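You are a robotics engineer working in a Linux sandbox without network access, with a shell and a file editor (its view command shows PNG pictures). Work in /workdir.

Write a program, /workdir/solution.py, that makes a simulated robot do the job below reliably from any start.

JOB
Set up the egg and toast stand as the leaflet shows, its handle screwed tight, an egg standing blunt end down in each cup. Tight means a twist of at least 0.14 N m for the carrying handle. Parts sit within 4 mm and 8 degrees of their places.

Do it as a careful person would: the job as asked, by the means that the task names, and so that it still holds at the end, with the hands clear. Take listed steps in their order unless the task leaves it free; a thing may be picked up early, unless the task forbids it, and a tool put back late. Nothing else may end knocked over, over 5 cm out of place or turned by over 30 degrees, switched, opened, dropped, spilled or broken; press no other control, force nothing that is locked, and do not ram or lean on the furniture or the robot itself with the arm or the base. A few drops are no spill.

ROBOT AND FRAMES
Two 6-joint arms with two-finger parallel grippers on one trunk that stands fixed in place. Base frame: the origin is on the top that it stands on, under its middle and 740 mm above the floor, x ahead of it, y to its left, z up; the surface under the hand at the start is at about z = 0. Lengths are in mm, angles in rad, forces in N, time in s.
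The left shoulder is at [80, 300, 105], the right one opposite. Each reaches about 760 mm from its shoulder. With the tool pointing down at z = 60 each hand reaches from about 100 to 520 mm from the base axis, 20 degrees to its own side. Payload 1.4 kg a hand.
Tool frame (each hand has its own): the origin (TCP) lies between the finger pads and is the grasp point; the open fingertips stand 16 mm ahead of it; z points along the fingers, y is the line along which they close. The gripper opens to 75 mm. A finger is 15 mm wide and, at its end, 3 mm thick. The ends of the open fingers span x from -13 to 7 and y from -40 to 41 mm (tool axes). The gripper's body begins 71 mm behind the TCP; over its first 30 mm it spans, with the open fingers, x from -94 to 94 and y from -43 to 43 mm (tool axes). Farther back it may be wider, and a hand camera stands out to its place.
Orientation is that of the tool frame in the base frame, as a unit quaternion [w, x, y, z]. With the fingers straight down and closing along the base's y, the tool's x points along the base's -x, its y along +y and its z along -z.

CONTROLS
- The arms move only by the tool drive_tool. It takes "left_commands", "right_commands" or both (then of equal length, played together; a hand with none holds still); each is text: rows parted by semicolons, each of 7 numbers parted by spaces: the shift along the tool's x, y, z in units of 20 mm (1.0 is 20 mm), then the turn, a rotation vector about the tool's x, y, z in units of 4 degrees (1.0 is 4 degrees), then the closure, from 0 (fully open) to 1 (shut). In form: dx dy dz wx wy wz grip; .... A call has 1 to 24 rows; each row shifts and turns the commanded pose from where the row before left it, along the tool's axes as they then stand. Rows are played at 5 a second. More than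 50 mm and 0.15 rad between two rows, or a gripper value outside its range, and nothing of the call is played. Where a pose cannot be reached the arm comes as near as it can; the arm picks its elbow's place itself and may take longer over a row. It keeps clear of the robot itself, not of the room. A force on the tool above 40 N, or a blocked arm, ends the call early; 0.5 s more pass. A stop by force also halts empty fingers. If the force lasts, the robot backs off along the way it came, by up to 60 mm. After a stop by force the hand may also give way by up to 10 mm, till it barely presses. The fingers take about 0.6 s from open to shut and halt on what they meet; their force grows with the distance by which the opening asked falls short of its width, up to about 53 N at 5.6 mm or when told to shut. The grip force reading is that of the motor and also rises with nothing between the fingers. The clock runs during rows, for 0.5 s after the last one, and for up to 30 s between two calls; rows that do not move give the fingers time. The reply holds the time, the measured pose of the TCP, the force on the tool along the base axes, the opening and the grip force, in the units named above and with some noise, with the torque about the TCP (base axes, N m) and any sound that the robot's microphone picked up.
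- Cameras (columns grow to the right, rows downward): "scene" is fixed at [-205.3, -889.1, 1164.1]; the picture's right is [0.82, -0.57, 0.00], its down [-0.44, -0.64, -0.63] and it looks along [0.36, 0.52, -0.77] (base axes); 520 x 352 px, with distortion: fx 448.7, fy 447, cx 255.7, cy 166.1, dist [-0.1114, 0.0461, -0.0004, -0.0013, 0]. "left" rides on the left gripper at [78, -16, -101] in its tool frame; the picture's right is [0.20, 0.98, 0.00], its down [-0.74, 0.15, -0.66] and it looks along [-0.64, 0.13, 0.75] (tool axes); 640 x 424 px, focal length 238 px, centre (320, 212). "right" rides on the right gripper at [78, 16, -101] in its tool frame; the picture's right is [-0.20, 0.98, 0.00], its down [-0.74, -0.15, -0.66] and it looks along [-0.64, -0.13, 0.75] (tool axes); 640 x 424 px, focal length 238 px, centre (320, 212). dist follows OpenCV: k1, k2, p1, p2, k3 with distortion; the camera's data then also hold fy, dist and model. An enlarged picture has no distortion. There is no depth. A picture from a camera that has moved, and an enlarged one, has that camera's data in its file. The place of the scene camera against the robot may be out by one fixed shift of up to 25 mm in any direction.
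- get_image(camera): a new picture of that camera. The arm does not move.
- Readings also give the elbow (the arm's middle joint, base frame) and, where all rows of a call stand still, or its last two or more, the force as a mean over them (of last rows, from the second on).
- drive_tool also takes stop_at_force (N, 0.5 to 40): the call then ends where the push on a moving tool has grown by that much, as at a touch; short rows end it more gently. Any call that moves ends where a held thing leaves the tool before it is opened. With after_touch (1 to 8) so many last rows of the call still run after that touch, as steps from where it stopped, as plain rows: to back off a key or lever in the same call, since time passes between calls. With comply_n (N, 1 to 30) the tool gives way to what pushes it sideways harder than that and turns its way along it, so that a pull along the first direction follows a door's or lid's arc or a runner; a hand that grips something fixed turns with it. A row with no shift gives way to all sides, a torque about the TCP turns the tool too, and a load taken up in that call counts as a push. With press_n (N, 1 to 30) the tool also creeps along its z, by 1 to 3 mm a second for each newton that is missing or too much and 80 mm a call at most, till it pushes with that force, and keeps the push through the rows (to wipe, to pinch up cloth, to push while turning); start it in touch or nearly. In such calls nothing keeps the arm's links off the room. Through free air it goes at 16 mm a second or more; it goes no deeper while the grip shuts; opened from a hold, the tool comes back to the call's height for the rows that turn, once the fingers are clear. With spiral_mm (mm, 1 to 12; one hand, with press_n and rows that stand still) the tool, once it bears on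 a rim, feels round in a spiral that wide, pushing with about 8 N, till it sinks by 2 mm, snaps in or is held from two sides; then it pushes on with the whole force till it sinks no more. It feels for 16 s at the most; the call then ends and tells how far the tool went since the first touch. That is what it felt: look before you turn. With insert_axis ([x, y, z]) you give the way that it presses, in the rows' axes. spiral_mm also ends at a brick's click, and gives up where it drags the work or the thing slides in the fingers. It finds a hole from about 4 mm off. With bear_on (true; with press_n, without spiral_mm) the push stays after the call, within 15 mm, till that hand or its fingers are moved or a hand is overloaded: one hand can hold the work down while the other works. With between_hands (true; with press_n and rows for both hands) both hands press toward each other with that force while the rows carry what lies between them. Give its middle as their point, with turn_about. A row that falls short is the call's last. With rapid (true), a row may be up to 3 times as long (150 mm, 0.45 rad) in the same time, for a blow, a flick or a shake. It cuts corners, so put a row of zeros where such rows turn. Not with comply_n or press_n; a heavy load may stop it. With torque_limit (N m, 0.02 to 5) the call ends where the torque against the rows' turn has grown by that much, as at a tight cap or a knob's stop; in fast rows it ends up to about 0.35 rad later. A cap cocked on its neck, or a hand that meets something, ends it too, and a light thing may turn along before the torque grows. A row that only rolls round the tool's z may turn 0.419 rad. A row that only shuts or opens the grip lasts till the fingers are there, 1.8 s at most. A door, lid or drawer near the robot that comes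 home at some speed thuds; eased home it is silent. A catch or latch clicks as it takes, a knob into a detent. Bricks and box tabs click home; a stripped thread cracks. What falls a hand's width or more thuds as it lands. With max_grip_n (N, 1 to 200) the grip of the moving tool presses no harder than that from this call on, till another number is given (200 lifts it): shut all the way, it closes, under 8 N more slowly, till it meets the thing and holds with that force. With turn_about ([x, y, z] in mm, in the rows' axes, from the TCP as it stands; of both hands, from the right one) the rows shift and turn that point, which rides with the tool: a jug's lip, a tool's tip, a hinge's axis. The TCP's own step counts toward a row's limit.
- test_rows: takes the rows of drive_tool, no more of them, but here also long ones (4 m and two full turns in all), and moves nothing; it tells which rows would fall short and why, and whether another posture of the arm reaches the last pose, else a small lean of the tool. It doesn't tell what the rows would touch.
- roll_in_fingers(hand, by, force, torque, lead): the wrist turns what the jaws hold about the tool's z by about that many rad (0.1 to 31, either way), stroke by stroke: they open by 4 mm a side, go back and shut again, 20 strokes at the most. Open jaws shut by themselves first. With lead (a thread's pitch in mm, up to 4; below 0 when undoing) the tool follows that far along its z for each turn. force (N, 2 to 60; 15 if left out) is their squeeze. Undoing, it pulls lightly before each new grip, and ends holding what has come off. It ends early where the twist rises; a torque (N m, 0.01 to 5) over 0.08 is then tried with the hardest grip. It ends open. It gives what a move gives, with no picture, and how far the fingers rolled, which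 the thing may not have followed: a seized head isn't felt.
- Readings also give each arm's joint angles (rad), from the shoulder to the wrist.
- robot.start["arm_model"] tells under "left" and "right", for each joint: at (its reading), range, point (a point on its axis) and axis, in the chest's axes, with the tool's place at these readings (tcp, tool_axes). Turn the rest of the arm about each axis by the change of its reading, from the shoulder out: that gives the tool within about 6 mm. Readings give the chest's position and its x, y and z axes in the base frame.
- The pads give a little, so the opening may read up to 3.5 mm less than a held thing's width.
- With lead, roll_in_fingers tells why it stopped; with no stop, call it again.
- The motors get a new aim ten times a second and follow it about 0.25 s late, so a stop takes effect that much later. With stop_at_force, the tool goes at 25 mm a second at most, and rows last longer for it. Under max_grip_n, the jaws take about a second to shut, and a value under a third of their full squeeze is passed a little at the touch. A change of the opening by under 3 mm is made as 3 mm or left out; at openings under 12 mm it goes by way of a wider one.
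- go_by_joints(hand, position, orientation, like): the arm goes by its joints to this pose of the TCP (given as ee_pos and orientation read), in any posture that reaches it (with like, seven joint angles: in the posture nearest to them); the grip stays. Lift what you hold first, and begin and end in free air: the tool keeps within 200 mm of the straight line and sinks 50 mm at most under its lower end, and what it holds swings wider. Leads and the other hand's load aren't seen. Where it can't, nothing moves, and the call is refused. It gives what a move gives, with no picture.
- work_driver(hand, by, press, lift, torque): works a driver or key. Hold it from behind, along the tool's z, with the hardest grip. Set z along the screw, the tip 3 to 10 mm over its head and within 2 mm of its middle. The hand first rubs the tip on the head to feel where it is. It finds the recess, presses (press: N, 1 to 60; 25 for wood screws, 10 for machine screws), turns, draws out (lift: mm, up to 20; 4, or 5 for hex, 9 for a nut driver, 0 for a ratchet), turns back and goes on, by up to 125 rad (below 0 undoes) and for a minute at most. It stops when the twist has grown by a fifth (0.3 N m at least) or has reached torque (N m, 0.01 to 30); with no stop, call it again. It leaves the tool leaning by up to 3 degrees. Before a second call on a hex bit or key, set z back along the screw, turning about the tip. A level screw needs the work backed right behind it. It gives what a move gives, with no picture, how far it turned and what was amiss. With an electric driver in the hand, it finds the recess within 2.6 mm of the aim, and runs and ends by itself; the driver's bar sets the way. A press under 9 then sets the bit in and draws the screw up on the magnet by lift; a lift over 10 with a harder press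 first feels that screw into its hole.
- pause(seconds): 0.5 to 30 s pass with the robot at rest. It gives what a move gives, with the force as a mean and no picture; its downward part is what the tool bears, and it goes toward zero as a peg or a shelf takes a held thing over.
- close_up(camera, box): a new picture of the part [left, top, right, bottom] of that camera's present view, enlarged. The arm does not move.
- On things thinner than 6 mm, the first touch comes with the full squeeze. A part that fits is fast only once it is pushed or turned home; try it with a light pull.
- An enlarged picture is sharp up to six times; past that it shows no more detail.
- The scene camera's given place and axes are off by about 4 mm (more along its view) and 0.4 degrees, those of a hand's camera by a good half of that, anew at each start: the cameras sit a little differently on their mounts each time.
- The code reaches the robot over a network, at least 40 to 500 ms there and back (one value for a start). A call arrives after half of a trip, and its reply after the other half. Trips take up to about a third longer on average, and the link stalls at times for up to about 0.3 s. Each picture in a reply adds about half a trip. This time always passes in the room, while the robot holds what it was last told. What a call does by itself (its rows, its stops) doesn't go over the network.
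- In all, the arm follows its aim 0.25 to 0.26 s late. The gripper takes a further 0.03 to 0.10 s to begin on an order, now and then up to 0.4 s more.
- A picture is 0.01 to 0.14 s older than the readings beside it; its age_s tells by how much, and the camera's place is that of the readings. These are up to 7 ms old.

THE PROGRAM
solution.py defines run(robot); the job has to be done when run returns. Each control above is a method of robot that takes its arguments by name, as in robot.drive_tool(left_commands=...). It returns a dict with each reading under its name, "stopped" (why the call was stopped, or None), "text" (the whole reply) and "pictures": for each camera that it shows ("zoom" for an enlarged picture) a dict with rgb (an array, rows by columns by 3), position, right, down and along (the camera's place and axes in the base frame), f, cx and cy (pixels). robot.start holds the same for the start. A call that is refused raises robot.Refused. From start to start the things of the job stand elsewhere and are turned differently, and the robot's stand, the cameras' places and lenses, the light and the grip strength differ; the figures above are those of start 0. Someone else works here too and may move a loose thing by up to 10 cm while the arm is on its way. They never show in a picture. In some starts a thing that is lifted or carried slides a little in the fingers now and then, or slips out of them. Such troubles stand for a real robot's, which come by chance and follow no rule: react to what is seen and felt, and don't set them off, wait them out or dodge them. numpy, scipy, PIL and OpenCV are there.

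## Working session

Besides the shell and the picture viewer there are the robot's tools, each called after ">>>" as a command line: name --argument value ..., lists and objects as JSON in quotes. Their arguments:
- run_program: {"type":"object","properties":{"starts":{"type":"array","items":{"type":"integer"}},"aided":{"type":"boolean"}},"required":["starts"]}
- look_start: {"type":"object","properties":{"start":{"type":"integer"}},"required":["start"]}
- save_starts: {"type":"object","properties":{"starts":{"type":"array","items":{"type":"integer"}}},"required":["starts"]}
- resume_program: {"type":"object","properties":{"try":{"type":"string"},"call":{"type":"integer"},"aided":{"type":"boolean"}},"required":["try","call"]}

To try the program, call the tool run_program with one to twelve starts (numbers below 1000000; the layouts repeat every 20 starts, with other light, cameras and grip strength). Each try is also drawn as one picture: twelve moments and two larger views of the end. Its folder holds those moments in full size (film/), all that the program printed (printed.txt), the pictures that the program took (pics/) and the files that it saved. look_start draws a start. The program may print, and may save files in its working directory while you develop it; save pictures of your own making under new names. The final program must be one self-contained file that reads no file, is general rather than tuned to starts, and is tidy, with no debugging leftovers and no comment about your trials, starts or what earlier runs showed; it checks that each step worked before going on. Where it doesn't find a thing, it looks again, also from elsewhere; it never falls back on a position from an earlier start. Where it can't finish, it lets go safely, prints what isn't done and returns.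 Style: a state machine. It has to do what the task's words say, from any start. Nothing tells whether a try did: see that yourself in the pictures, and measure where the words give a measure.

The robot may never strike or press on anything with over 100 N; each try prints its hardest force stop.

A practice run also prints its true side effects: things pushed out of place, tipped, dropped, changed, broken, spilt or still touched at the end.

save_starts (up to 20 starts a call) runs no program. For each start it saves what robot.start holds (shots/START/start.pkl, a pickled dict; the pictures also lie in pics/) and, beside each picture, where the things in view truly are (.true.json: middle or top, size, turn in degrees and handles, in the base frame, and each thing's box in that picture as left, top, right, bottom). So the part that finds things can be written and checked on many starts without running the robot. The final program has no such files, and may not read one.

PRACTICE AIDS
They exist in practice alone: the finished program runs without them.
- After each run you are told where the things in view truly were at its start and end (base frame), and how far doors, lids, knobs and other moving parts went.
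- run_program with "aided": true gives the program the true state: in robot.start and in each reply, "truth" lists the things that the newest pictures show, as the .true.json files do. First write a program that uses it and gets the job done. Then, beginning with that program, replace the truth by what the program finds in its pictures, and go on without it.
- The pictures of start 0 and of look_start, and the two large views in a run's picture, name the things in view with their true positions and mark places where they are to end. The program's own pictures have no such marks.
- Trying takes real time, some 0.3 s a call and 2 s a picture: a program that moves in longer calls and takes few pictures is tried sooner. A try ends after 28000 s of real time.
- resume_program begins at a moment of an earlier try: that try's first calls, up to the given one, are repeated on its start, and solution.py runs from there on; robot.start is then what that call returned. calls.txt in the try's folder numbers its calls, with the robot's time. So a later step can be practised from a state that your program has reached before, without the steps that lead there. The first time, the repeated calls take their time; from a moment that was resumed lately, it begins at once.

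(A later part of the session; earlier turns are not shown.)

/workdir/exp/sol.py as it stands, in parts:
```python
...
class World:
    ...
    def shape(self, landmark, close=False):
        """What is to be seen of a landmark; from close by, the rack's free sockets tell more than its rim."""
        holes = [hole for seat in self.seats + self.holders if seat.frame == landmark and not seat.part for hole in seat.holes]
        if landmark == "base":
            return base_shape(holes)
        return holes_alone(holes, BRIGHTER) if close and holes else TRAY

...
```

```bash
cd /workdir && cat src/7_eyes.py; cat tools/sum.py; cat exp/d4.py
```

```text
# ---------------------------------------------------------------- looking

CLEAR_RAY = unit(np.array([0, -0.42, 1]))   # through the middle of what the fingers leave free of a hand's picture
BALL = lathe((-1, 0), (-0.5, 0.87), (0, 1), (0.5, 0.87), (1, 0), count=8)


def square(point, half):
    return point[0] - half, point[0] + half, point[1] - half, point[1] + half


class Eyes:
    """Takes pictures and brings what they show into the world."""

    def __init__(self, robot, world):
        self.robot, self.world, self.calibration = robot, world, world.calibration
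        self.first = {camera: self.develop(camera, picture) for camera, picture in robot.start["pictures"].items()}

    def furnish(self, view, postures):
        """Gives a view its true pose and the robot's outline, for the arms' joint angles."""
        view.q, view.arms = postures.get(view.camera), []
        view.pose = self.calibration.camera(view)
        for hand, q in postures.items():
            tool, fingers = self.calibration.tool(hand, q), finger_pieces(self.world.arms[hand].gap)
            links = [ball[:3] + ball[3] * BALL for ball in np.vstack(arm_bulk(hand, q)[:2])]
            view.arms += [np.vstack(pair) for pair in zip(links, links[1:])]
            if hand == view.camera:
                view.gripper = [apply(inverse(view.pose) @ tool, piece) for piece in fingers + [PALM]]
            else:
                view.arms += [apply(tool, piece) for piece in fingers + GRIPPER_BODY[hand]]
        return view

    def postures(self, **changed):
        return {hand: changed.get(hand, arm.q) for hand, arm in self.world.arms.items()}

    def develop(self, camera, picture):
        view = View(camera, picture)
        if camera in SIDE:
            arm = self.world.arms[camera]
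            arm.q = backward(camera, view.reported @ inverse(arm.mount))
        return self.furnish(view, self.postures())

    def imagine(self, camera, **changed):
        """A view without a new picture, to work out what a camera would see."""
        view, postures = copy.copy(self.first[camera]), self.postures(**changed)
        if camera in SIDE:
            view.reported = forward(camera, postures[camera]) @ self.world.arms[camera].mount
        return self.furnish(view, postures)

    def look(self, camera, around=None):
        """A new picture, enlarged round some points if these are given."""
        if around is not None:
            view = self.imagine(camera)
            uv = np.clip(view.project(around), 0, view.size)
            share = max((np.ptp(uv, axis=0) / view.size).max(), 1 / 6)
            if share < 0.9:
                half = share * view.size / 2
                middle = np.clip((uv.min(0) + uv.max(0)) / 2, half, view.size - half)
                frame = [int(round(value)) for value in (*(middle - half), *(middle + half))]
                return self.develop(camera, self.robot.close_up(camera=camera, box=frame)["pictures"]["zoom"])
        return self.develop(camera, self.robot.get_image(camera=camera)["pictures"][camera])

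    def screen(self, view, but=None):
        view.hide([apply(self.world.pose(part), piece) for part in self.world.parts if part is not but
                   for piece in part.kind.shape.pieces])

    def share(self, view, part):
        """How much of a part's outline a view shows."""
        self.screen(view, but=part)
        return Outline(part.kind.shape.above(self.world.sunk(part)), self.world.pose(part), view).share

    def would_show(self, camera, part):
        return self.share(self.imagine(camera), part) > 0.25

    def sight(self, view, name, close=False, support=0.66):
        """Corrects the calibration by a landmark. Tells whether it is where it should be, or None if out of sight."""
        self.screen(view)
        shape, pose = self.world.shape(name, close), self.world.frame(name)
        outline = Outline(shape, pose, view)
        if len(outline.uv) < 16 or shape is TRAY and outline.share < 0.3:
            return None
        fit = refine(shape, [view], pose, self.calibration.doubt(view, name))
        log("sight", name, view.camera, fit.x[:3], 1000 * fit.x[3:], fit.support, fit.count, fit=(fit, [view]))  # DEV
        if fit.support >= support:
            self.calibration.learn(view, name, fit)
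        return fit.support >= support or (None if fit.count < 40 else False)

    def with_edges(self, camera, name, points):
        """Some points, and those of a landmark's edges that a camera sees nearest to them."""
        view, pose = self.imagine(camera), self.world.frame(name)
        self.screen(view)
        outline = Outline(self.world.shape(name, close=True), pose, view)
        nearest = np.argsort(length((outline.uv - view.project(points).mean(0)) / view.size))[:60]
        return np.vstack([points, apply(pose, outline.points[nearest])])

    def look_at(self, cameras, name, around):
        """Close views of some points on a landmark, each with whether it shows the landmark where it should be."""
        if name not in self.world.landmarks:
            return {self.look(camera, around): None for camera in cameras}
        views = {}
        for camera in cameras:
            view = self.look(camera, self.with_edges(camera, name, around))
            views[view] = self.sight(view, name, close=True, support=0.5 if any(views.values()) else 0.66)
            if not any(views.values()):
                views[view] = self.sight(self.look(camera), name)
        return views

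    def orient(self, view):
        return {name: self.sight(view, name) for name in sorted(self.world.landmarks)}

    def find_landmark(self, view, name, area, yaws):
        """Looks for a landmark all over an area."""
        self.screen(view)
        shape, best = self.world.shape(name), (0.6, None, None)
        for _, pose in scan(shape, view, [standing(0, 0, LEVELS[name], yaw) for yaw in yaws], area, 2.5, 700):
            trial = copy.deepcopy(self.calibration)
            trial.put(name, pose)
            doubt = inverse(inverse(trial.doubt(view, name)) + inverse(spread([5, 5, 30], [0.2, 0.2, 0.04])))
            fit = refine(shape, [view], pose, doubt)
            score = fit.support * min(1.0, 2.5 * Outline(shape, fit.pose, view).share)
            log("  candidate", name, pose[:2, 3], yaw_of(pose) / DEG, fit.support, score)  # DEV
            best = max(best, (score, pose, fit), key=lambda item: item[0])
        _, pose, fit = best
        if fit:
            self.calibration.put(name, pose)
            self.calibration.learn(view, name, fit)
            self.world.landmarks.add(name)
            log("found", name, view.camera, self.calibration.values(name), fit.support, fit=(fit, [view]))  # DEV
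        return bool(fit)

    def follow_landmark(self, view, name):
        """Looks for a landmark round the place from which it has been moved."""
        pose = self.world.frame(name)
        return self.find_landmark(view, name, square(pose[:3, 3], 130), yaw_of(pose) + np.arange(-45, 46, 3) * DEG)

    def face_base(self, view):
        """Turns the base's frame round if the salt pot's hole shows on its other side. Tells if the view settles that."""
        hole = holes_alone([SALT_HOLE], ONTO_WOOD)
        self.screen(view)
        here, opposite = (refine(hole, [view], self.world.frame("base") @ turn(Z, yaw), spread(0.5, 0.002), np.zeros(6))
                          for yaw in (0, math.pi))
        log("face", here.support, here.count, opposite.support, opposite.count)  # DEV
        if min(here.count, opposite.count) < 24 or abs(here.support - opposite.support) < 0.4:
            return False
        if opposite.support > here.support:
            self.calibration.state[self.calibration.slots["base"][2]] += math.pi
        return True

    def is_like(self, kind, fit, view):
        """Whether a fit has the colour of a kind of part."""
        body = kind.shape.pieces[-1]
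        colour = view.colour(apply(fit.pose, (body[::5] + body.mean(0)) / 2))
        return not kind.tones or colour is not None and (np.clip(colour[1:], *kind.tones) == colour[1:]).all()

    def is_new(self, pose, kind, others=()):
        """Whether a pose is apart from the known parts and from other poses."""
        taken = [apply(self.world.pose(part), part.kind.shape.middle) for part in self.world.parts]
        taken += [apply(other, kind.shape.middle) for other in others]
        return all(length(point - apply(pose, kind.shape.middle)) > (28 if kind.tones else 12) for point in taken)

    def find_standing(self, view, kind, area):
        """Fits of upright parts of a kind in an area, other than those already known, the clearest first."""
        self.screen(view)
        fits = []
        for _, pose in scan(kind.shape, view, [standing(0, 0, TRAY_FLOOR)], area, tile=90, keep=12):
            ray = pose[:3, 3] - view.pose[:3, 3]
            pose[:3, 3] += ray / ray[2] * (self.world.ground(pose[:3, 3]) - TRAY_FLOOR)
            fit = refine(kind.shape, [view], pose, spread([3, 3, 0.7], 0.01), np.zeros(6))
            if (fit.support >= 0.76 and self.is_like(kind, fit, view) and Outline(kind.shape, fit.pose, view).share > 0.55
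                    and self.is_new(fit.pose, kind, [other.pose for other in fits])):
                log("found", kind.name, view.camera, fit.pose[:3, 3], fit.support, fit=(fit, [view]))  # DEV
                fits.append(fit)
        return sorted(fits, key=lambda fit: -fit.support)

    def find_fallen(self, views, kind, area):
        """The best fit, borne out by several views, of a part that lies or leans anyhow in an area; or None."""
        shape, rated = kind.shape, [(0.48, None)]
        attitudes = [standing(0, 0, TRAY_RIM, yaw * DEG) @ resting(shape, X, fall)
                     for fall in kind.falls for yaw in range(0, 360, 8 if shape.middle[2] > 40 else 20)]
        for view in views:
            self.screen(view)
        for view in views:
            for _, pose in scan(shape, view, attitudes, area, tile=100, keep=6):
                ray = unit(apply(inverse(pose), view.pose[:3, 3]) - shape.middle)
                doubt = spread(3, [0.15, 0.15, 0.2 if kind.turns < ROUND else 0.01], shift(shape.middle))
                fit = refine(shape, views, pose, doubt + np.pad(15 ** 2 * np.outer(ray, ray), (0, 3)))
                if fit.support > 0.45:
                    fit = refine(shape, views, fit.pose, doubt / 2)
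                    shares = np.array([Outline(shape, fit.pose, other).share for other in views])
                    log("  fallen?", kind.name, apply(fit.pose, shape.middle), tilt_of(fit.pose) / DEG, fit.supports, shares, sum(self.is_like(kind, fit, other) for other in views), self.world.could_rest(kind, fit.pose), fit=(fit, views))  # DEV
                    if ((shares > 0.3).sum() >= 2 and fit.supports[shares > 0.3].min() > 0.42 and self.is_new(fit.pose, kind)
                            and self.world.could_rest(kind, fit.pose) and any(self.is_like(kind, fit, v) for v in views)):
                        rated.append((fit.support * min(1.0, 0.4 + shares.max()), fit))
        return max(rated, key=lambda item: item[0])[1]

    def refit(self, part, views, *doubts, support=0.55):
        """Corrects a part's pose within the first doubt, or within a later one if that fits clearly better.

        Tells whether the part is there, or None if it is out of sight.
        """
        pose = self.world.pose(part)
        shape = part.kind.shape.above(self.world.sunk(part))
        for view in views:
            if view.q is None or abs(view.q - self.world.arms[view.camera].q).max() < 0.005:
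                view.pose = self.calibration.camera(view)
            self.screen(view, but=part)
        fits = [refine(shape, views, pose, doubt) for doubt in doubts]
        fit = fits[np.argmax([fit.support * min(1, fit.count / (0.7 * fits[0].count + 1)) - 0.07 * i for i, fit in enumerate(fits)])]
        log("refit", part.kind.name, part.frame, fit.x[:3], 1000 * fit.x[3:], fit.supports, fit.counts.tolist(), "sd", np.sqrt(np.diag(fit.cov))[:3], fit=(fit, views))  # DEV
        if fit.count < 15:
            return None
        if fit.support < support and len(views) > 2:
            clearest = np.argsort(fit.supports * np.minimum(fit.counts, 30))[-2:]
            return self.refit(part, [views[i] for i in clearest], *doubts, support=support + 0.08)
        if fit.support >= support:
            part.pose, part.doubt = part.pose @ twist(fit.x), fit.cov
        return fit.support >= support

    def viewpoints(self, hand, target, distance, side, roll=None, count=1):
        """Joint angles at which a hand's camera sees a target from about this distance and from about this side."""
        ahead = bearing(target - ARM_FOOT[hand])
        azimuths, tilts, rolls, ranges = grid(ahead + np.arange(-90, 91, 15) * DEG, np.arange(5, 86, 10) * DEG,
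                                              np.arange(-180, 180, 15) * DEG, [0.8, 1.0, 1.25, 1.55])
        tools = pointing(azimuths, tilts, rolls)
        cameras = tools @ self.world.arms[hand].mount
        rays = cameras[:, :3, :3] @ CLEAR_RAY
        tools[:, :3, 3] = target - distance * ranges[:, None] * rays - cameras[:, :3, 3]
        q = self.calibration.joints(hand, tools)
        cost = length(rays + unit(side)) + 0.8 * abs(np.log(ranges)) + 0.06 * length(q - self.world.arms[hand].q)
        if roll is not None:
            cost += 0.4 * abs(q[:, 5] - roll)
        order = [i for i in np.argsort(cost) if joint_room(q[i]) > 0.02]
        other = self.world.arms[OTHER[hand]]
        obstacles, found = Obstacles(self.world, hand, other_arm=[other.q, lifted(other.hand, other.q, 70)]), []
        for start in range(0, min(len(order), 1200), 40):
            some = q[order[start:start + 40]]
            found.extend(some[obstacles.clearance(some, FULL_GAP) > 28])
            if len(found) >= count:
                break
        return found[:count]

    def vantages(self, hand, part):
        """Joint angles at which a hand's camera sees a part; first those that add the most to what is known of it."""
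        pose, shape, rated = self.world.pose(part), part.kind.shape, []
        for side in ring(1, 0.8, 10):
            for q in self.viewpoints(hand, apply(pose, shape.middle / 2), 230, side, count=2):
                view = self.imagine(hand, **{hand: q})
                self.screen(view, but=part)
                outline = Outline(shape, pose, view)
                if outline.share > 0.3 and view.shows(pose[None, :3, 3])[0] and unit((view.pose - pose)[:3, 3])[2] > 0.35:
                    cov = inverse(inverse(part.doubt) + outline.slope.T @ outline.slope)
                    rated.append((np.trace(cov[:3, :3]) / outline.share, q))
        return [q for _, q in sorted(rated, key=lambda item: item[0])]


# compact summary of runs: tools/sum.py 17 [start]
import sys,glob,re
for d in sorted(glob.glob('/workdir/runs/%03d_start%s'%(int(sys.argv[1]),sys.argv[2] if sys.argv[2:] else '*'))):
    print(d.split('/')[-1]); fin=[]; out=[]
    for l in open(d+'/log.txt'):
        p=l.replace('[',' ').replace(']',' ').split()
        if len(p)<3 or not p[0].isdigit():
            out.append('\n  '+l.rstrip()[:150]); continue
        k=p[2]
        if k=='==': state=p[3]
        if k=='!' and 'stopped' not in l and 'stops so far' in l: continue
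        if k=='SEATED' and state=='inspect':
            v=list(map(float,p[-5:])); fin.append(((v[0]**2+v[1]**2)**.5,v[2],v[3],v[4])); continue
        if k=='FINAL' and fin: l=l.rstrip()+' worst %.1f %.1f %.0f %.0f'%tuple(map(max,zip(*fin))); fin=[]
        if k=='PLAN':
            p=l.replace('salt pot','salt').split(); out.append(' | %s %s %s%s%s%s'%(p[0],p[3],p[4][0].upper(),'w'*(float(p[5])>60),p[6],'*'*(' True ' in l)))
            out.append(' ')
        elif k=='lined': out.append('.')
        elif k=='hover': out.append('h')
        elif k=='tap': out.append('T')
        elif k=='watch': out.append('W' if p[3]!='None' else 'w')
        elif k=='stroke': out.append('s'); last=p[-2:]
        elif k=='SEATED':
            v=list(map(float,p[-5:])); out.append(' %s%s %.1f,%.1f,%.0f°'%('(%s)'%','.join(last) if p[3]=='handle' else '','' if p[-6]=='True' else p[-6],(v[0]**2+v[1]**2)**.5,v[2],v[3]))
        elif k in('SETBACK','NO','REFUSED','real','!','Traceback','LOST','FINAL','FALLEN','DROP'): out.append('\n  '+l.rstrip()[:150]+'\n  ')
    t=re.sub(r'\n\s*\n','\n',''.join(out)).rstrip(); print(t if len(t)<4200 else t[:3900]+' ...'+t[-200:])
_dev_begin = dev_begin
def dev_begin(job):
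    rng = np.random.default_rng(int(job.robot.start['pictures']['scene']['rgb'].sum()) % 1000003)
    for k in ('hoop', 'cup', 'egg', 'spoon'): DROPS[(k, 'lift', int(rng.integers(1, 5)))] = float(rng.uniform(0.1, 0.85))
    DROPS[(('handle', 'salt pot')[rng.integers(2)], 'lift', 1)] = float(rng.uniform(0.1, 0.85))
    return _dev_begin(job)
```

```bash
cd /workdir && python3 tools/sum.py 28 0 | cut -c1-170 | head -c 9000
```

```text
028_start0
 | 16 handle R25 ...hTssssssss (0.67,0.65) 0.0,-0.3,0° | 125 hoop Rw36* W.....hT | 159 hoop R8 W....hT  0.9,-0.6,2° | 191 hoop Rw52 .hT  0.8,-0.7,4° | 211 hoop L16* 
  220 372s DROP hoop [436.2 70.2 70.0]
  222 374s SETBACK own drop
  223 377s LOST hoop [436.0 70.7 69.4]
  294 642s FALLEN hoop [506.2 124.2 44.2] 9.72 150.02 [0.73 0.48 0.00] #347
   | 353 hoop L16* W.....hT | 386 hoop R32 W....h.....h..h...h.hT  1.2,-1.1,6°
  457 999s NO OPTIONS hoop None
   | 457 salt R40 
  467 1019s DROP salt pot [444.0 -417.8 98.1]
  469 1022s SETBACK own drop
  470 1024s LOST salt pot [443.8 -418.2 99.1]
  479 1042s FALLEN salt pot [422.3 -472.2 17.5] 88.36 -102.31 [0.61 0.83 0.77] #639
  479 1042s NO OPTIONS hoop None
   | 479 salt R90* 
  499 1085s SETBACK the salt pot is not where it was let go
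  508 1102s FALLEN salt pot [117.2 -35.3 18.8] 92.11 -108.11 [0.79 0.86 0.00] #682
  508 1102s NO OPTIONS hoop None
   | 508 salt R42 
  511 1112s   ! drive_tool ["right hand out of reach, approached as far as the arm can: row 3 (row 3: the arm would meet the robot's body; short by 5.0 
  512 1112s SETBACK the right arm was stopped: out of reach
   | 515 salt R42 
  518 1126s   ! drive_tool ["right hand out of reach, approached as far as the arm can: row 3 (row 3: the arm would meet the robot's body; short by 4.0 
  519 1127s SETBACK the right arm was stopped: out of reach
   | 522 salt R38 
  525 1140s   ! drive_tool ["right hand out of reach, approached as far as the arm can: row 2 (row 2: the arm would meet the robot's body; short by 7.0 
  526 1140s SETBACK the right arm was stopped: out of reach
   | 529 salt R50 
  532 1154s   ! drive_tool ["right hand out of reach, approached as far as the arm can: row 7 (row 7: the arm would meet the robot's body; short by 6.0 
  533 1155s SETBACK the right arm was stopped: out of reach
   | 536 salt R50 
  539 1169s   ! drive_tool ["right hand out of reach, approached as far as the arm can: row 7 (row 7: the arm would meet the robot's body; short by 6.0 
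  540 1170s SETBACK the right arm was stopped: out of reach
   | 543 salt R38 
  546 1190s   ! drive_tool ["right hand out of reach, approached as far as the arm can: row 2 (row 2: the arm would meet the robot's body; short by 5.0 
  547 1191s SETBACK the right arm was stopped: out of reach
   | 550 salt R50 
  553 1211s   ! drive_tool ["right hand out of reach, approached as far as the arm can: row 7 (row 7: the arm would meet the robot's body; short by 6.0 
  554 1212s SETBACK the right arm was stopped: out of reach
   | 557 salt L90* 
  573 1252s NO OPTIONS hoop None
   | 573 salt L62 .....h.....h..hT....h..hT..h.....h..hT  0.0,-1.2,0°
  649 1354s NO OPTIONS hoop None
   | 649 cup R8 .....h..hT  0.6,-0.8,2°
  681 1403s NO OPTIONS hoop None
   | 681 cup R8 ..h..hT  0.6,-1.3,2°
  707 1436s NO OPTIONS hoop None
   | 707 cup R8 
  716 1450s DROP cup [271.4 -520.5 111.2]
  717 1451s   ! drive_tool ['heard: thud']
  718 1452s SETBACK own drop
  724 1462s SETBACK the cup is not in the fingers as it should be
  725 1465s LOST cup [278.8 -153.0 38.9]
  770 1607s FALLEN cup [296.2 -503.0 24.8] 74.22 37.86 [0.96 0.69 0.85] #874
  770 1607s NO OPTIONS hoop None
   | 770 cup R62 ...h....hT  3.0,0.6,1°
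  802 1657s NO OPTIONS hoop None
   | 802 cup R8 ..h.hT  1.8,1.2,1°
  829 1692s NO OPTIONS hoop None
   | 829 egg R8 .hT  1.1,-0.3,2°
  847 1718s NO OPTIONS hoop None
   | 847 egg R0 .....hT  0.4,-0.9,1°
  872 1752s NO OPTIONS hoop None
   | 872 egg R0 
  880 1766s DROP egg [382.7 -230.5 159.4]
  881 1767s   ! drive_tool ['heard: thud']
  882 1768s SETBACK own drop
  887 1776s SETBACK the egg is not in the fingers as it should be
  888 1779s LOST egg [275.8 -150.7 65.9]
  897 1797s FALLEN egg [293.7 -294.8 19.7] 98.05 -15.54 [1.00 0.96 1.00] #992
  897 1797s NO OPTIONS hoop None
   | 897 egg R105* 
  918 1839s NO OPTIONS hoop None
   | 918 egg R65 ..h..hT  1.5,0.1,3°
  ...°
  1272 2340s NO OPTIONS hoop None
   | 1272 spoon R40 ...hT  1.1,-0.2,2°
  1308 2377s NO OPTIONS hoop None
  1319 2406s FINAL xxxx-xxxxxxxxxxxxx worst 1.7 0.3 6 2
  1319 2406s real 3491 s, cpu 568 s
```

```bash
cd /workdir && awk '$1>=218 && $1<=460' runs/028_start0/log.txt | grep -v -e ' sight ' -e lined -e 'refit' -e hover | cut -c1-190 | head -70
```

```text
218 369s == place
220 372s DROP hoop [436.2 70.2 70.0]
222 374s SETBACK own drop
222 374s == recover
223 377s LOST hoop [436.0 70.7 69.4]
225 380s == choose
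225 380s == look_for_part
231 392s   fallen? hoop [535.9 26.5 26.7] 13.82 [0.66 0.30 0.00] [0.39 1.00 0.00] 3 True #128
231 392s   fallen? hoop [321.8 225.0 40.3] 45.71 [0.17 0.67 0.78] [0.37 1.00 0.98] 3 False #129
231 392s   fallen? hoop [320.7 221.4 37.2] 39.07 [0.42 0.72 0.62] [0.37 1.00 0.91] 3 False #130
231 392s   fallen? hoop [387.0 226.7 36.5] 45.63 [0.00 0.50 0.76] [0.00 0.29 1.00] 3 False #131
231 392s   fallen? hoop [347.7 207.2 56.8] 46.15 [0.21 0.76 0.78] [0.42 0.79 1.00] 3 False #132
231 392s   fallen? hoop [317.7 213.0 31.0] 121.52 [0.29 0.61 0.58] [0.42 1.00 0.83] 3 False #133
231 392s   fallen? hoop [416.0 199.7 48.2] 38.78 [0.67 0.00 0.77] [0.17 0.00 0.53] 3 True #134
239 422s   fallen? hoop [338.8 269.2 -3.3] 39.82 [0.29 0.52 0.31] [0.81 1.00 0.80] 3 False #152
239 422s   fallen? hoop [512.0 -15.9 37.8] 30.50 [0.39 0.89 0.00] [1.00 1.00 0.00] 3 False #153
239 422s   fallen? hoop [358.8 274.3 -12.8] 35.66 [0.39 0.72 0.35] [0.71 1.00 0.88] 3 False #154
239 422s   fallen? hoop [382.0 288.2 -19.4] 48.88 [0.43 0.52 0.63] [0.24 0.93 1.00] 3 False #155
247 451s   fallen? hoop [311.8 -23.1 -7.9] 32.13 [0.71 0.29 0.41] [1.00 0.79 0.14] 3 False #173
247 451s   fallen? hoop [229.1 12.7 4.4] 98.93 [0.63 0.42 0.32] [0.72 0.44 0.25] 3 True #174
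247 451s   fallen? hoop [358.8 -5.0 48.4] 17.82 [0.24 0.81 0.30] [0.49 1.00 0.06] 3 True #175
247 451s   fallen? hoop [279.3 1.2 61.9] 16.96 [0.36 0.66 0.30] [0.79 0.90 0.08] 3 False #176
247 451s   fallen? hoop [335.9 236.1 32.6] 49.35 [0.00 0.00 0.75] [0.00 0.00 1.00] 3 False #177
247 451s   fallen? hoop [356.8 234.2 33.9] 49.54 [0.00 0.00 0.70] [0.00 0.02 1.00] 3 False #178
247 451s   fallen? hoop [248.0 272.0 3.6] 46.11 [0.44 0.76 0.35] [0.50 0.81 1.00] 3 False #179
247 451s   fallen? hoop [243.4 248.4 9.9] 29.42 [0.35 0.61 0.44] [0.62 0.80 0.89] 3 False #180
247 451s   fallen? hoop [194.3 174.4 34.6] 14.48 [0.34 0.32 0.75] [1.00 1.00 0.85] 3 True #181
254 483s   fallen? hoop [520.5 -71.7 48.7] 35.13 [0.62 0.00 0.00] [1.00 0.00 0.00] 3 False #193
254 483s   fallen? hoop [408.5 -128.2 63.0] 6.41 [0.58 0.50 0.43] [0.98 0.32 0.17] 3 False #194
254 483s   fallen? hoop [545.7 -253.8 -10.1] 39.25 [0.55 0.43 0.44] [1.00 1.00 1.00] 3 False #195
254 483s   fallen? hoop [506.5 -348.2 42.6] 43.18 [0.00 0.00 0.61] [0.00 0.00 1.00] 3 False #196
254 483s   fallen? hoop [382.2 -299.5 45.6] 27.74 [0.61 0.39 0.55] [0.12 0.69 1.00] 3 False #197
254 483s   fallen? hoop [515.9 -299.3 38.3] 37.73 [0.00 0.17 0.60] [0.20 0.40 1.00] 3 False #198
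254 483s   fallen? hoop [510.3 -189.7 28.0] 36.52 [0.41 0.35 0.60] [1.00 1.00 1.00] 3 False #199
254 483s   fallen? hoop [504.7 -317.6 46.0] 34.47 [0.22 0.55 0.67] [0.10 0.19 1.00] 3 False #200
254 483s   fallen? hoop [413.9 -304.9 49.2] 25.07 [0.75 0.41 0.47] [0.11 1.00 1.00] 3 False #201
260 509s   fallen? hoop [332.2 -23.7 40.2] 11.90 [0.78 0.00 0.41] [1.00 0.00 0.19] 3 True #217
260 509s   fallen? hoop [370.3 -27.3 51.9] 12.70 [0.72 0.00 0.24] [1.00 0.00 0.15] 3 False #218
260 509s   fallen? hoop [270.9 -25.9 55.5] 13.65 [0.56 0.00 0.00] [1.00 0.00 0.09] 3 False #219
260 509s   fallen? hoop [256.1 -185.8 -13.8] 22.64 [0.62 0.36 0.77] [1.00 1.00 1.00] 3 False #220
266 532s   fallen? hoop [252.8 -334.7 -4.1] 16.21 [0.42 0.36 0.46] [1.00 0.73 0.97] 3 False #234
266 532s   fallen? hoop [454.5 -626.9 -22.7] 17.54 [0.31 0.58 0.51] [0.16 1.00 1.00] 3 False #235
266 532s   fallen? hoop [516.0 -496.0 -4.1] 29.64 [0.40 0.71 0.69] [0.88 1.00 1.00] 3 False #236
266 532s   fallen? hoop [506.0 -361.7 43.1] 40.00 [0.00 0.00 0.67] [0.00 0.00 1.00] 3 False #237
266 532s   fallen? hoop [503.3 -372.0 43.3] 34.42 [0.00 0.00 0.60] [0.00 0.00 1.00] 3 False #238
266 532s   fallen? hoop [490.8 -420.3 53.5] 34.75 [0.43 0.00 0.76] [0.47 0.00 1.00] 3 False #239
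266 532s   fallen? hoop [505.7 -325.6 48.7] 36.45 [0.00 0.00 0.62] [0.00 0.00 1.00] 3 False #240
273 559s   fallen? hoop [375.0 -356.0 45.3] 30.76 [0.00 0.00 0.68] [0.00 0.00 1.00] 3 False #272
273 559s   fallen? hoop [319.2 -354.7 44.1] 29.28 [0.00 0.00 0.62] [0.00 0.04 1.00] 3 False #273
273 559s   fallen? hoop [352.0 -357.6 44.6] 27.24 [0.00 0.00 0.79] [0.00 0.00 1.00] 3 False #274
273 559s   fallen? hoop [395.7 -361.1 48.6] 27.57 [0.00 0.00 0.82] [0.00 0.00 1.00] 3 False #275
281 589s   fallen? hoop [-69.7 -466.7 108.8] 8.81 [0.56 0.33 0.48] [0.30 0.16 1.00] 3 False #296
288 618s   fallen? hoop [291.4 -802.9 29.2] 23.66 [0.38 0.65 0.43] [0.80 1.00 1.00] 3 True #309
288 618s   fallen? hoop [284.4 -788.0 22.9] 33.81 [0.41 0.33 0.59] [0.57 1.00 1.00] 3 False #310
288 618s   fallen? hoop [246.8 -613.2 -13.0] 8.70 [0.23 0.57 0.78] [1.00 1.00 1.00] 3 False #311
288 618s   fallen? hoop [373.6 -628.8 42.7] 14.24 [0.22 0.34 0.61] [0.61 0.53 1.00] 3 True #312
288 618s   fallen? hoop [427.6 -631.2 55.2] 14.34 [0.00 0.00 0.79] [0.00 0.08 1.00] 3 False #313
288 618s == choose
288 618s == look_for_part
294 642s   fallen? hoop [506.2 124.2 44.2] 9.72 [0.73 0.48 0.00] [1.00 1.00 0.00] 3 True #340
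294 642s   fallen? hoop [548.1 19.8 52.7] 9.39 [0.69 0.45 0.00] [0.14 1.00 0.00] 3 False #341
294 642s   fallen? hoop [324.3 222.6 41.0] 44.46 [0.24 0.68 0.75] [0.38 1.00 0.97] 3 False #342
294 642s   fallen? hoop [326.3 220.3 39.5] 40.57 [0.27 0.65 0.80] [0.37 1.00 0.87] 3 False #343
294 642s   fallen? hoop [377.5 220.1 38.5] 40.93 [0.00 0.68 0.71] [0.00 0.40 1.00] 3 False #344
294 642s   fallen? hoop [326.7 228.9 13.4] 107.74 [0.11 0.61 0.55] [0.17 0.90 0.76] 3 True #345
294 642s   fallen? hoop [426.0 206.5 37.7] 32.61 [0.79 0.00 0.77] [0.24 0.00 0.50] 3 True #346
294 642s FALLEN hoop [506.2 124.2 44.2] 9.72 150.02 [0.73 0.48 0.00] #347
304 674s   fallen? hoop [554.3 13.2 22.7] 19.47 [0.48 0.38 0.00] [1.00 0.37 0.02] 3 True #368
304 674s   fallen? hoop [514.3 -16.0 34.7] 28.37 [0.37 0.69 0.00] [1.00 1.00 0.00] 3 False #369
304 674s   fallen? hoop [331.6 276.8 -12.6] 40.47 [0.45 0.72 0.41] [0.85 1.00 0.82] 3 False #370
```

```bash
cd /workdir && ls runs/028_start0 | head; ls runs/028_start0/film | head -20; cat runs/028_start0/printed.txt | sort | uniq -c | sort -rn | head -20 | cut -c1-200
```

```text
calls.pkl
calls.txt
film
film.png
fits.pkl
log.txt
pics
printed.txt
snaps.pkl
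solution.py
00_0s.png
01_87s.png
02_193s.png
03_380s.png
04_826s.png
05_1091s.png
06_1196s.png
07_1470s.png
08_1880s.png
09_2054s.png
10_2305s.png
11_2406s.png
      7 Setback: the right arm was stopped: out of reach
      5 Setback: own drop
      2 Setback: the spoon does not go in
      2 One hoop is nowhere to be seen.
      1 Setback: the spoon does not go home
      1 Setback: the spoon cannot be seated as it is held
      1 Setback: the salt pot is not where it was let go
      1 Setback: the egg is not in the fingers as it should be
      1 Setback: the cup is not in the fingers as it should be
      1 Not done: hoop.
```

```bash
cd /workdir && awk '$1>=294 && $1<=460' runs/028_start0/log.txt | grep -v -e ' sight ' -e lined -e 'fallen?' -e hover | cut -c1-190 | head -40; python3 tools/fits.py 28:0 3 520 340f c227 c230
```

```text
294 642s refit hoop base [0.02 0.05 -0.26] [10.3 0.1 0.1] [0.00 0.00 0.07] [0, 0, 15] sd [1.10 1.22 2.92] #331
294 642s refit hoop base [0.02 0.05 -0.26] [10.3 0.1 0.1] [0.00 0.07] [0, 15] sd [1.10 1.22 2.92] #332
294 642s refit hoop base [0.00 0.00 0.00] [0.00 0.00 0.00] [0.00 0.00 0.00] [0, 0, 0] sd [1.1 1.2 3.0] #333
294 642s refit hoop rack [0.34 -0.70 0.33] [-72.5 0.1 -0.7] [0.16 0.27 0.00] [44, 56, 0] sd [0.52 0.88 0.47] #334
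294 642s refit hoop rack [-0.48 -0.12 1.26] [-124.6 -2.5 2.4] [0.15 0.24] [40, 62] sd [0.59 1.10 0.41] #335
294 642s refit hoop rack [-0.79 0.78 -1.99] [105.7 -1.6 0.9] [0.15 0.24 0.00] [46, 33, 0] sd [0.53 0.96 0.54] #336
294 642s refit hoop rack [-0.25 0.25 1.74] [124.0 0.5 0.9] [0.12 0.34] [48, 32] sd [0.52 1.05 0.43] #337
294 642s refit hoop rack [0.34 0.03 2.43] [8.7 1.5 -2.3] [0.12 0.00 0.12] [8, 0, 64] sd [0.58 1.18 0.99] #338
294 642s refit hoop rack [0.35 0.07 1.72] [-8.6 1.9 1.6] [0.38 0.17] [8, 65] sd [0.55 1.13 0.84] #339
294 642s FALLEN hoop [506.2 124.2 44.2] 9.72 150.02 [0.73 0.48 0.00] #347
297 662s refit hoop table [2.8 3.3 -0.8] [-96.1 -0.8 -1.9] [0.52] [52] sd [1.09 0.41 0.89] #350
304 674s refit hoop base [0.15 -0.81 -0.10] [-13.6 0.3 -2.5] [0.12 0.17 0.00] [84, 30, 0] sd [1.07 0.70 2.88] #358
304 674s refit hoop base [0.17 -0.25 0.01] [51.5 0.6 -2.7] [0.14 0.45] [84, 31] sd [1.07 0.53 2.98] #359
304 674s refit hoop base [0.15 0.38 0.34] [-39.2 0.4 -2.6] [0.06 0.05 0.00] [69, 74, 0] sd [1.10 1.01 2.18] #360
304 674s refit hoop base [0.09 0.24 -0.12] [-61.0 0.3 1.5] [0.04 0.03] [72, 63] sd [1.1 1.1 3.0] #361
304 674s refit hoop rack [-0.09 -0.36 0.67] [39.1 0.4 -9.2] [0.08 0.34 0.00] [64, 38, 0] sd [0.65 0.80 0.65] #362
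304 674s refit hoop rack [0.10 -0.32 -0.69] [59.6 0.8 -6.0] [0.14 0.21] [66, 38] sd [0.60 0.73 0.75] #363
304 674s refit hoop rack [0.18 1.11 -0.90] [40.8 1.7 -6.9] [0.21 0.24 0.00] [48, 38, 0] sd [0.60 0.79 0.47] #364
304 674s refit hoop rack [0.24 1.12 -0.70] [40.3 1.8 -6.9] [0.25 0.24] [48, 38] sd [0.59 0.78 0.47] #365
304 674s refit hoop rack [0.75 -0.18 2.07] [-39.3 4.5 1.9] [0.25 0.38 0.20] [8, 16, 69] sd [0.51 1.14 0.57] #366
304 674s refit hoop rack [0.77 -0.18 2.24] [-37.5 3.5 2.0] [0.31 0.20] [16, 70] sd [0.56 1.14 1.04] #367
304 674s refit egg table [-1.67 0.02 -0.21] [4.7 37.0 -1.2] [0.96] [45] sd [0.74 2.57 0.94] #377
304 674s refit egg table [0.76 2.13 -1.99] [3.6 0.4 1.1] [0.94] [47] sd [0.83 2.57 1.00] #378
304 674s refit salt pot table [-2.13 -1.55 0.64] [-4.4 9.2 -1.9] [0.86] [99] sd [0.44 2.80 0.76] #379
312 705s refit hoop base [0.00 0.00 0.00] [0.00 0.00 0.00] [0.00 0.00 0.00] [0, 0, 0] sd [1.1 1.2 3.0] #385
312 705s refit hoop base [-0.27 0.29 -0.02] [-41.9 -0.8 2.5] [0.63 0.00 0.18] [30, 0, 11] sd [0.7 0.6 3.0] #386
312 705s refit hoop base [0.07 0.18 0.38] [-47.7 -0.1 0.3] [0.31 0.41] [13, 32] sd [0.65 0.63 1.73] #387
312 705s refit hoop rack [-0.01 0.56 -0.03] [44.5 0.0 -0.7] [0.00 0.12 0.00] [0, 76, 0] sd [1.1 0.8 3.0] #388
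312 705s refit hoop rack [0.01 0.42 -0.01] [38.0 0.1 -0.1] [0.00 0.11] [0, 76] sd [1.1 0.9 3.0] #389
312 705s refit hoop rack [0.08 0.01 0.04] [46.3 0.5 3.5] [0.00 0.05 0.00] [0, 76, 0] sd [1.1 1.0 3.0] #390
312 705s refit hoop rack [0.12 -0.14 0.03] [45.1 0.6 5.3] [0.00 0.07] [0, 76] sd [1.1 1.0 3.0] #391
312 705s refit hoop rack [-0.04 0.17 -0.73] [25.9 0.0 -2.7] [0.00 0.15 0.08] [0, 82, 37] sd [0.86 0.98 1.04] #392
312 705s refit hoop rack [-0.18 0.33 -1.07] [25.4 -0.7 -1.8] [0.05 0.18] [37, 82] sd [0.88 0.95 0.94] #393
319 738s refit hoop base [-0.2 0.4 3.8] [117.2 -1.0 0.9] [0.18 0.15 0.04] [39, 48, 28] sd [0.61 1.00 0.45] #404
319 738s refit hoop base [-0.11 0.54 2.76] [167.6 -0.5 2.1] [0.12 0.00] [34, 15] sd [0.96 1.20 2.45] #405
319 738s refit hoop base [-0.04 -0.21 -0.45] [-28.3 -0.5 -6.7] [0.13 0.11 0.26] [38, 46, 66] sd [0.66 0.47 0.35] #406
319 738s refit hoop base [0.08 -0.32 -1.17] [-59.3 1.3 5.5] [0.11 0.16] [36, 68] sd [0.73 0.88 0.88] #407
319 738s refit hoop rack [0.00 0.00 0.00] [0.00 0.00 0.00] [0.00 0.00 0.00] [0, 0, 0] sd [1.1 1.2 3.0] #408
319 738s refit hoop rack [0.00 0.00 0.00] [0.00 0.00 0.00] [0.00 0.00 0.00] [0, 0, 0] sd [1.1 1.2 3.0] #409
319 738s refit hoop rack [0.00 0.00 0.00] [0.00 0.00 0.00] [0.00 0.00 0.00] [0, 0, 0] sd [1.1 1.2 3.0] #410Traceback (most recent call last):
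  File "/workdir/tools/fits.py", line 6, in <module>
    r=pickle.load(open(d+'/calls.pkl','rb'))[1][int(a[1:])-1][2]; ims.append(cv2.imread(P[list(r['pictures'].values())[0]['number']])); L.append(a); continue
                                                                                          ~~~~~~~~~~~~~~~~~~~~~~~~~~~~^^^
IndexError: list index out of range
```

View /workdir/v/a.png

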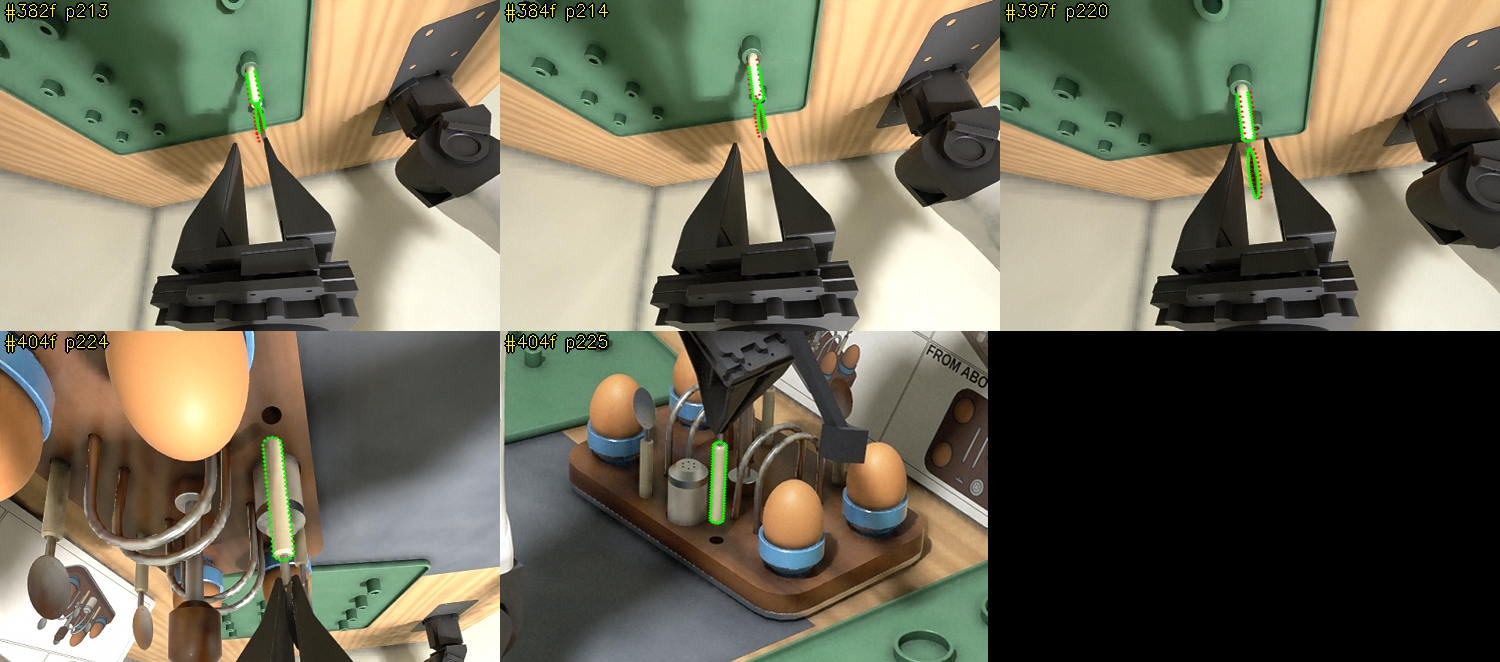

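```bash
cd /workdir && python3 tools/fits.py 28:0 3 560 340f && python3 - <<'E'
import cv2,numpy as np
a=cv2.imread('v/a.png'); b=cv2.imread('runs/028_start0/film/04_826s.png'); print(a.shape,b.shape)
b=cv2.resize(b,None,fx=900/b.shape[1],fy=900/b.shape[1]); o=np.zeros((a.shape[0]+b.shape[0],a.shape[1],3),np.uint8); o[:a.shape[0]]=a; o[a.shape[0]:,:b.shape[1]]=b; cv2.imwrite('v/a.png',o)
E
```

```text
(371, 1680, 3) (400, 640, 3)
```

View /workdir/v/a.png

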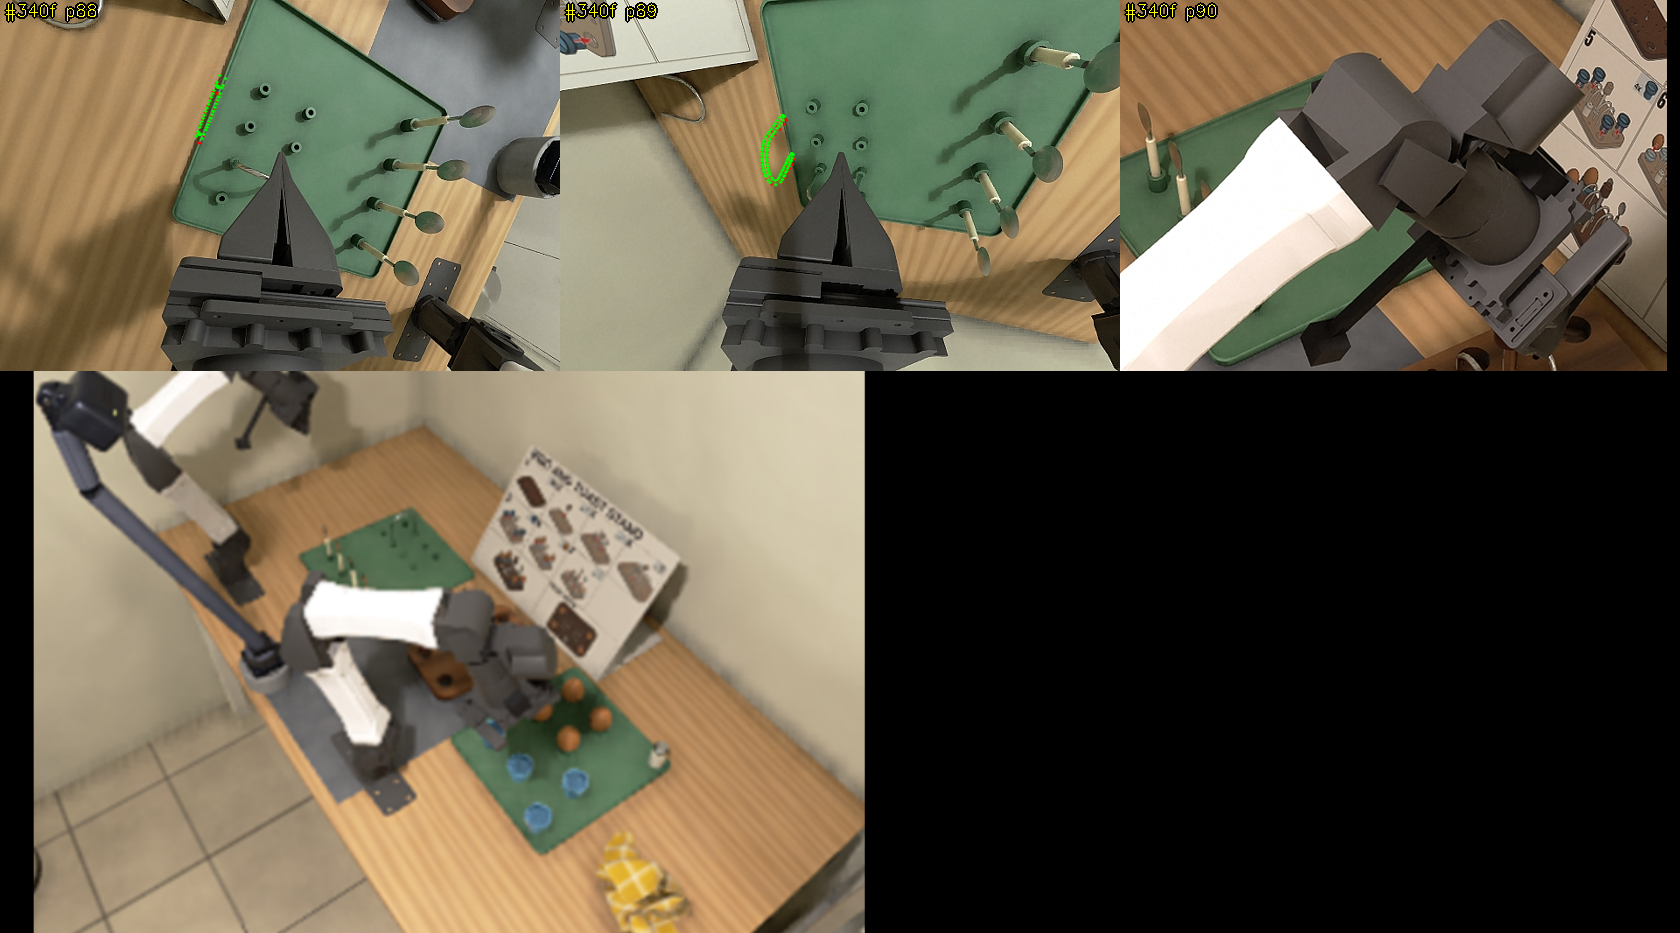

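```bash
cd /workdir && grep -n "DROP spoon" runs/028_start*/log.txt | cut -c1-120; awk '/DROP spoon/{f=1} f' runs/028_start2/log.txt | grep -e PLAN -e SETBACK -e FALLEN -e gripped -e 'NO OPT' -e ' ! ' -e LOST -e SEATED -e DROP -e 'divert' | cut -c1-165 | head -75
```

```text
runs/028_start0/log.txt:1559:1003 1953s DROP spoon [381.1 -35.7 140.0]
runs/028_start18/log.txt:941:760 1142s DROP spoon [268.3 24.7 108.9]
runs/028_start2/log.txt:1898:1007 2115s DROP spoon [280.0 -44.3 87.8]
runs/028_start3/log.txt:1068:845 1568s DROP spoon [322.3 -15.1 131.2]
runs/028_start5/log.txt:928:788 1122s DROP spoon [414.6 -70.8 115.4]
runs/028_start7/log.txt:995:826 1269s DROP spoon [391.7 -154.8 142.7]
1007 2115s DROP spoon [280.0 -44.3 87.8]
1008 2116s   ! drive_tool ['heard: thud']
1009 2118s SETBACK own drop
1010 2121s LOST spoon [279.3 -44.7 85.9]
1020 2143s FALLEN spoon [260.3 -64.7 6.1] 94.14 41.88 [0.77 0.73 0.69] #1499
1020 2143s PLAN spoon left 8.40 65 [0.0 12.3 56.0] to base [38.0 -59.0] 0 True 9.70
1031 2174s gripped spoon 7.30 [-2.80 -2.42 2.10]
1037 2183s SETBACK the spoon does not show in the fingers
1043 2190s SETBACK the spoon cannot be seated as it is held
1047 2196s == divert
1057 2211s PLAN spoon left 8.40 65 [0.0 12.3 56.0] to base [-38.0 -59.0] 0 False 10.57
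1065 2221s gripped spoon 7.70 [1.77 1.18 -1.18]
1071 2230s SETBACK the spoon cannot be seated as it is held
1076 2236s SETBACK the spoon cannot be seated as it is held
1080 2242s == divert
1090 2256s PLAN spoon left 8.40 65 [0.0 12.3 56.0] to base [-38.0 -59.0] 0 False 14.56
1098 2267s gripped spoon 7.70 [-0.28 -0.04 -1.64]
1107 2289s SETBACK something is in the way of the spoon
1112 2294s SETBACK the spoon cannot be seated as it is held
1116 2300s == divert
1126 2316s PLAN spoon left 8.40 65 [0.0 12.3 56.0] to base [-38.0 -59.0] 0 False 18.88
1137 2330s gripped spoon 7.70 [-0.50 -2.54 1.60]
1142 2340s SETBACK the spoon cannot be seated as it is held
1147 2345s SETBACK the spoon cannot be seated as it is held
1151 2351s == divert
1161 2366s PLAN spoon left 8.40 65 [0.0 12.3 56.0] to base [-38.0 -59.0] 0 False 22.81
1169 2380s gripped spoon 7.80 [-1.90 0.76 -0.50]
1178 2402s SETBACK something is in the way of the spoon
1183 2407s SETBACK the spoon cannot be seated as it is held
1187 2413s == divert
1197 2429s PLAN spoon left 8.40 65 [0.0 12.3 56.0] to base [-38.0 -59.0] 0 False 26.99
1208 2446s gripped spoon 7.70 [-0.04 -2.35 1.23]
1219 2464s SETBACK something is in the way of the spoon
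1224 2469s SETBACK the spoon cannot be seated as it is held
1228 2475s == divert
1238 2490s PLAN spoon right 8.40 105 [0.0 13.7 10.4] to table [95.5 -119.5] 91 True 6.07
1246 2508s gripped spoon 7.70 [2.90 -0.86 -1.53]
1256 2520s PLAN spoon right 8.40 62 [0.0 12.0 56.9] to rack [-95.5 -92.5] 0 True 5.40
1267 2537s gripped spoon 7.80 [-1.4 -1.8 3.3]
1274 2557s SETBACK something is in the way of the spoon
1279 2562s SETBACK the spoon cannot be seated as it is held
1283 2568s == divert
1292 2581s PLAN spoon right 8.40 62 [0.0 12.0 56.9] to rack [-95.5 -92.5] 0 True 9.33
1302 2595s gripped spoon 7.80 [-1.23 0.68 0.20]
1306 2601s SETBACK the spoon cannot be seated as it is held
1311 2607s SETBACK the spoon cannot be seated as it is held
1315 2613s == divert
1327 2632s PLAN spoon right 8.40 34 [0.0 12.1 60.8] to base [38.0 59.0] 0 True 13.02
1337 2650s gripped spoon 7.50 [-4.2 2.9 -2.6]
1342 2657s SETBACK the spoon does not show in the fingers
1350 2665s SETBACK the spoon does not show in the fingers
1354 2671s == divert
1361 2681s SETBACK something is in the way of the spoon
1369 2688s SETBACK the spoon does not show in the fingers
1373 2694s == divert
1384 2718s FALLEN spoon [243.5 -568.8 8.8] 92.13 -54.80 [0.59 0.89 0.80] #1705
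1384 2718s PLAN spoon right 8.40 90 [0.0 12.5 10.5] to table [95.5 -119.5] 91 True 5.77
1386 2732s SETBACK the spoon is not where it was
1395 2749s FALLEN spoon [294.8 -507.9 8.1] 92.40 -49.17 [0.82 0.73 0.78] #1734
1395 2749s PLAN spoon right 8.40 90 [0.0 12.5 10.5] to table [95.5 -119.6] 91 True 5.67
1404 2777s gripped spoon 7.70 [3.1 -0.3 -0.5]
1414 2791s PLAN spoon left 8.40 65 [0.0 12.3 56.0] to base [38.0 -59.0] 0 True 6.89
1426 2811s gripped spoon 7.70 [-3.5 -0.8 1.0]
1453 2842s SETBACK the base is not where it was
1472 2861s SETBACK the base is not where it was
1476 2867s == divert
1539 2935s SETBACK the spoon does not go in
1546 2947s SETBACK the spoon cannot be seated as it is held
```

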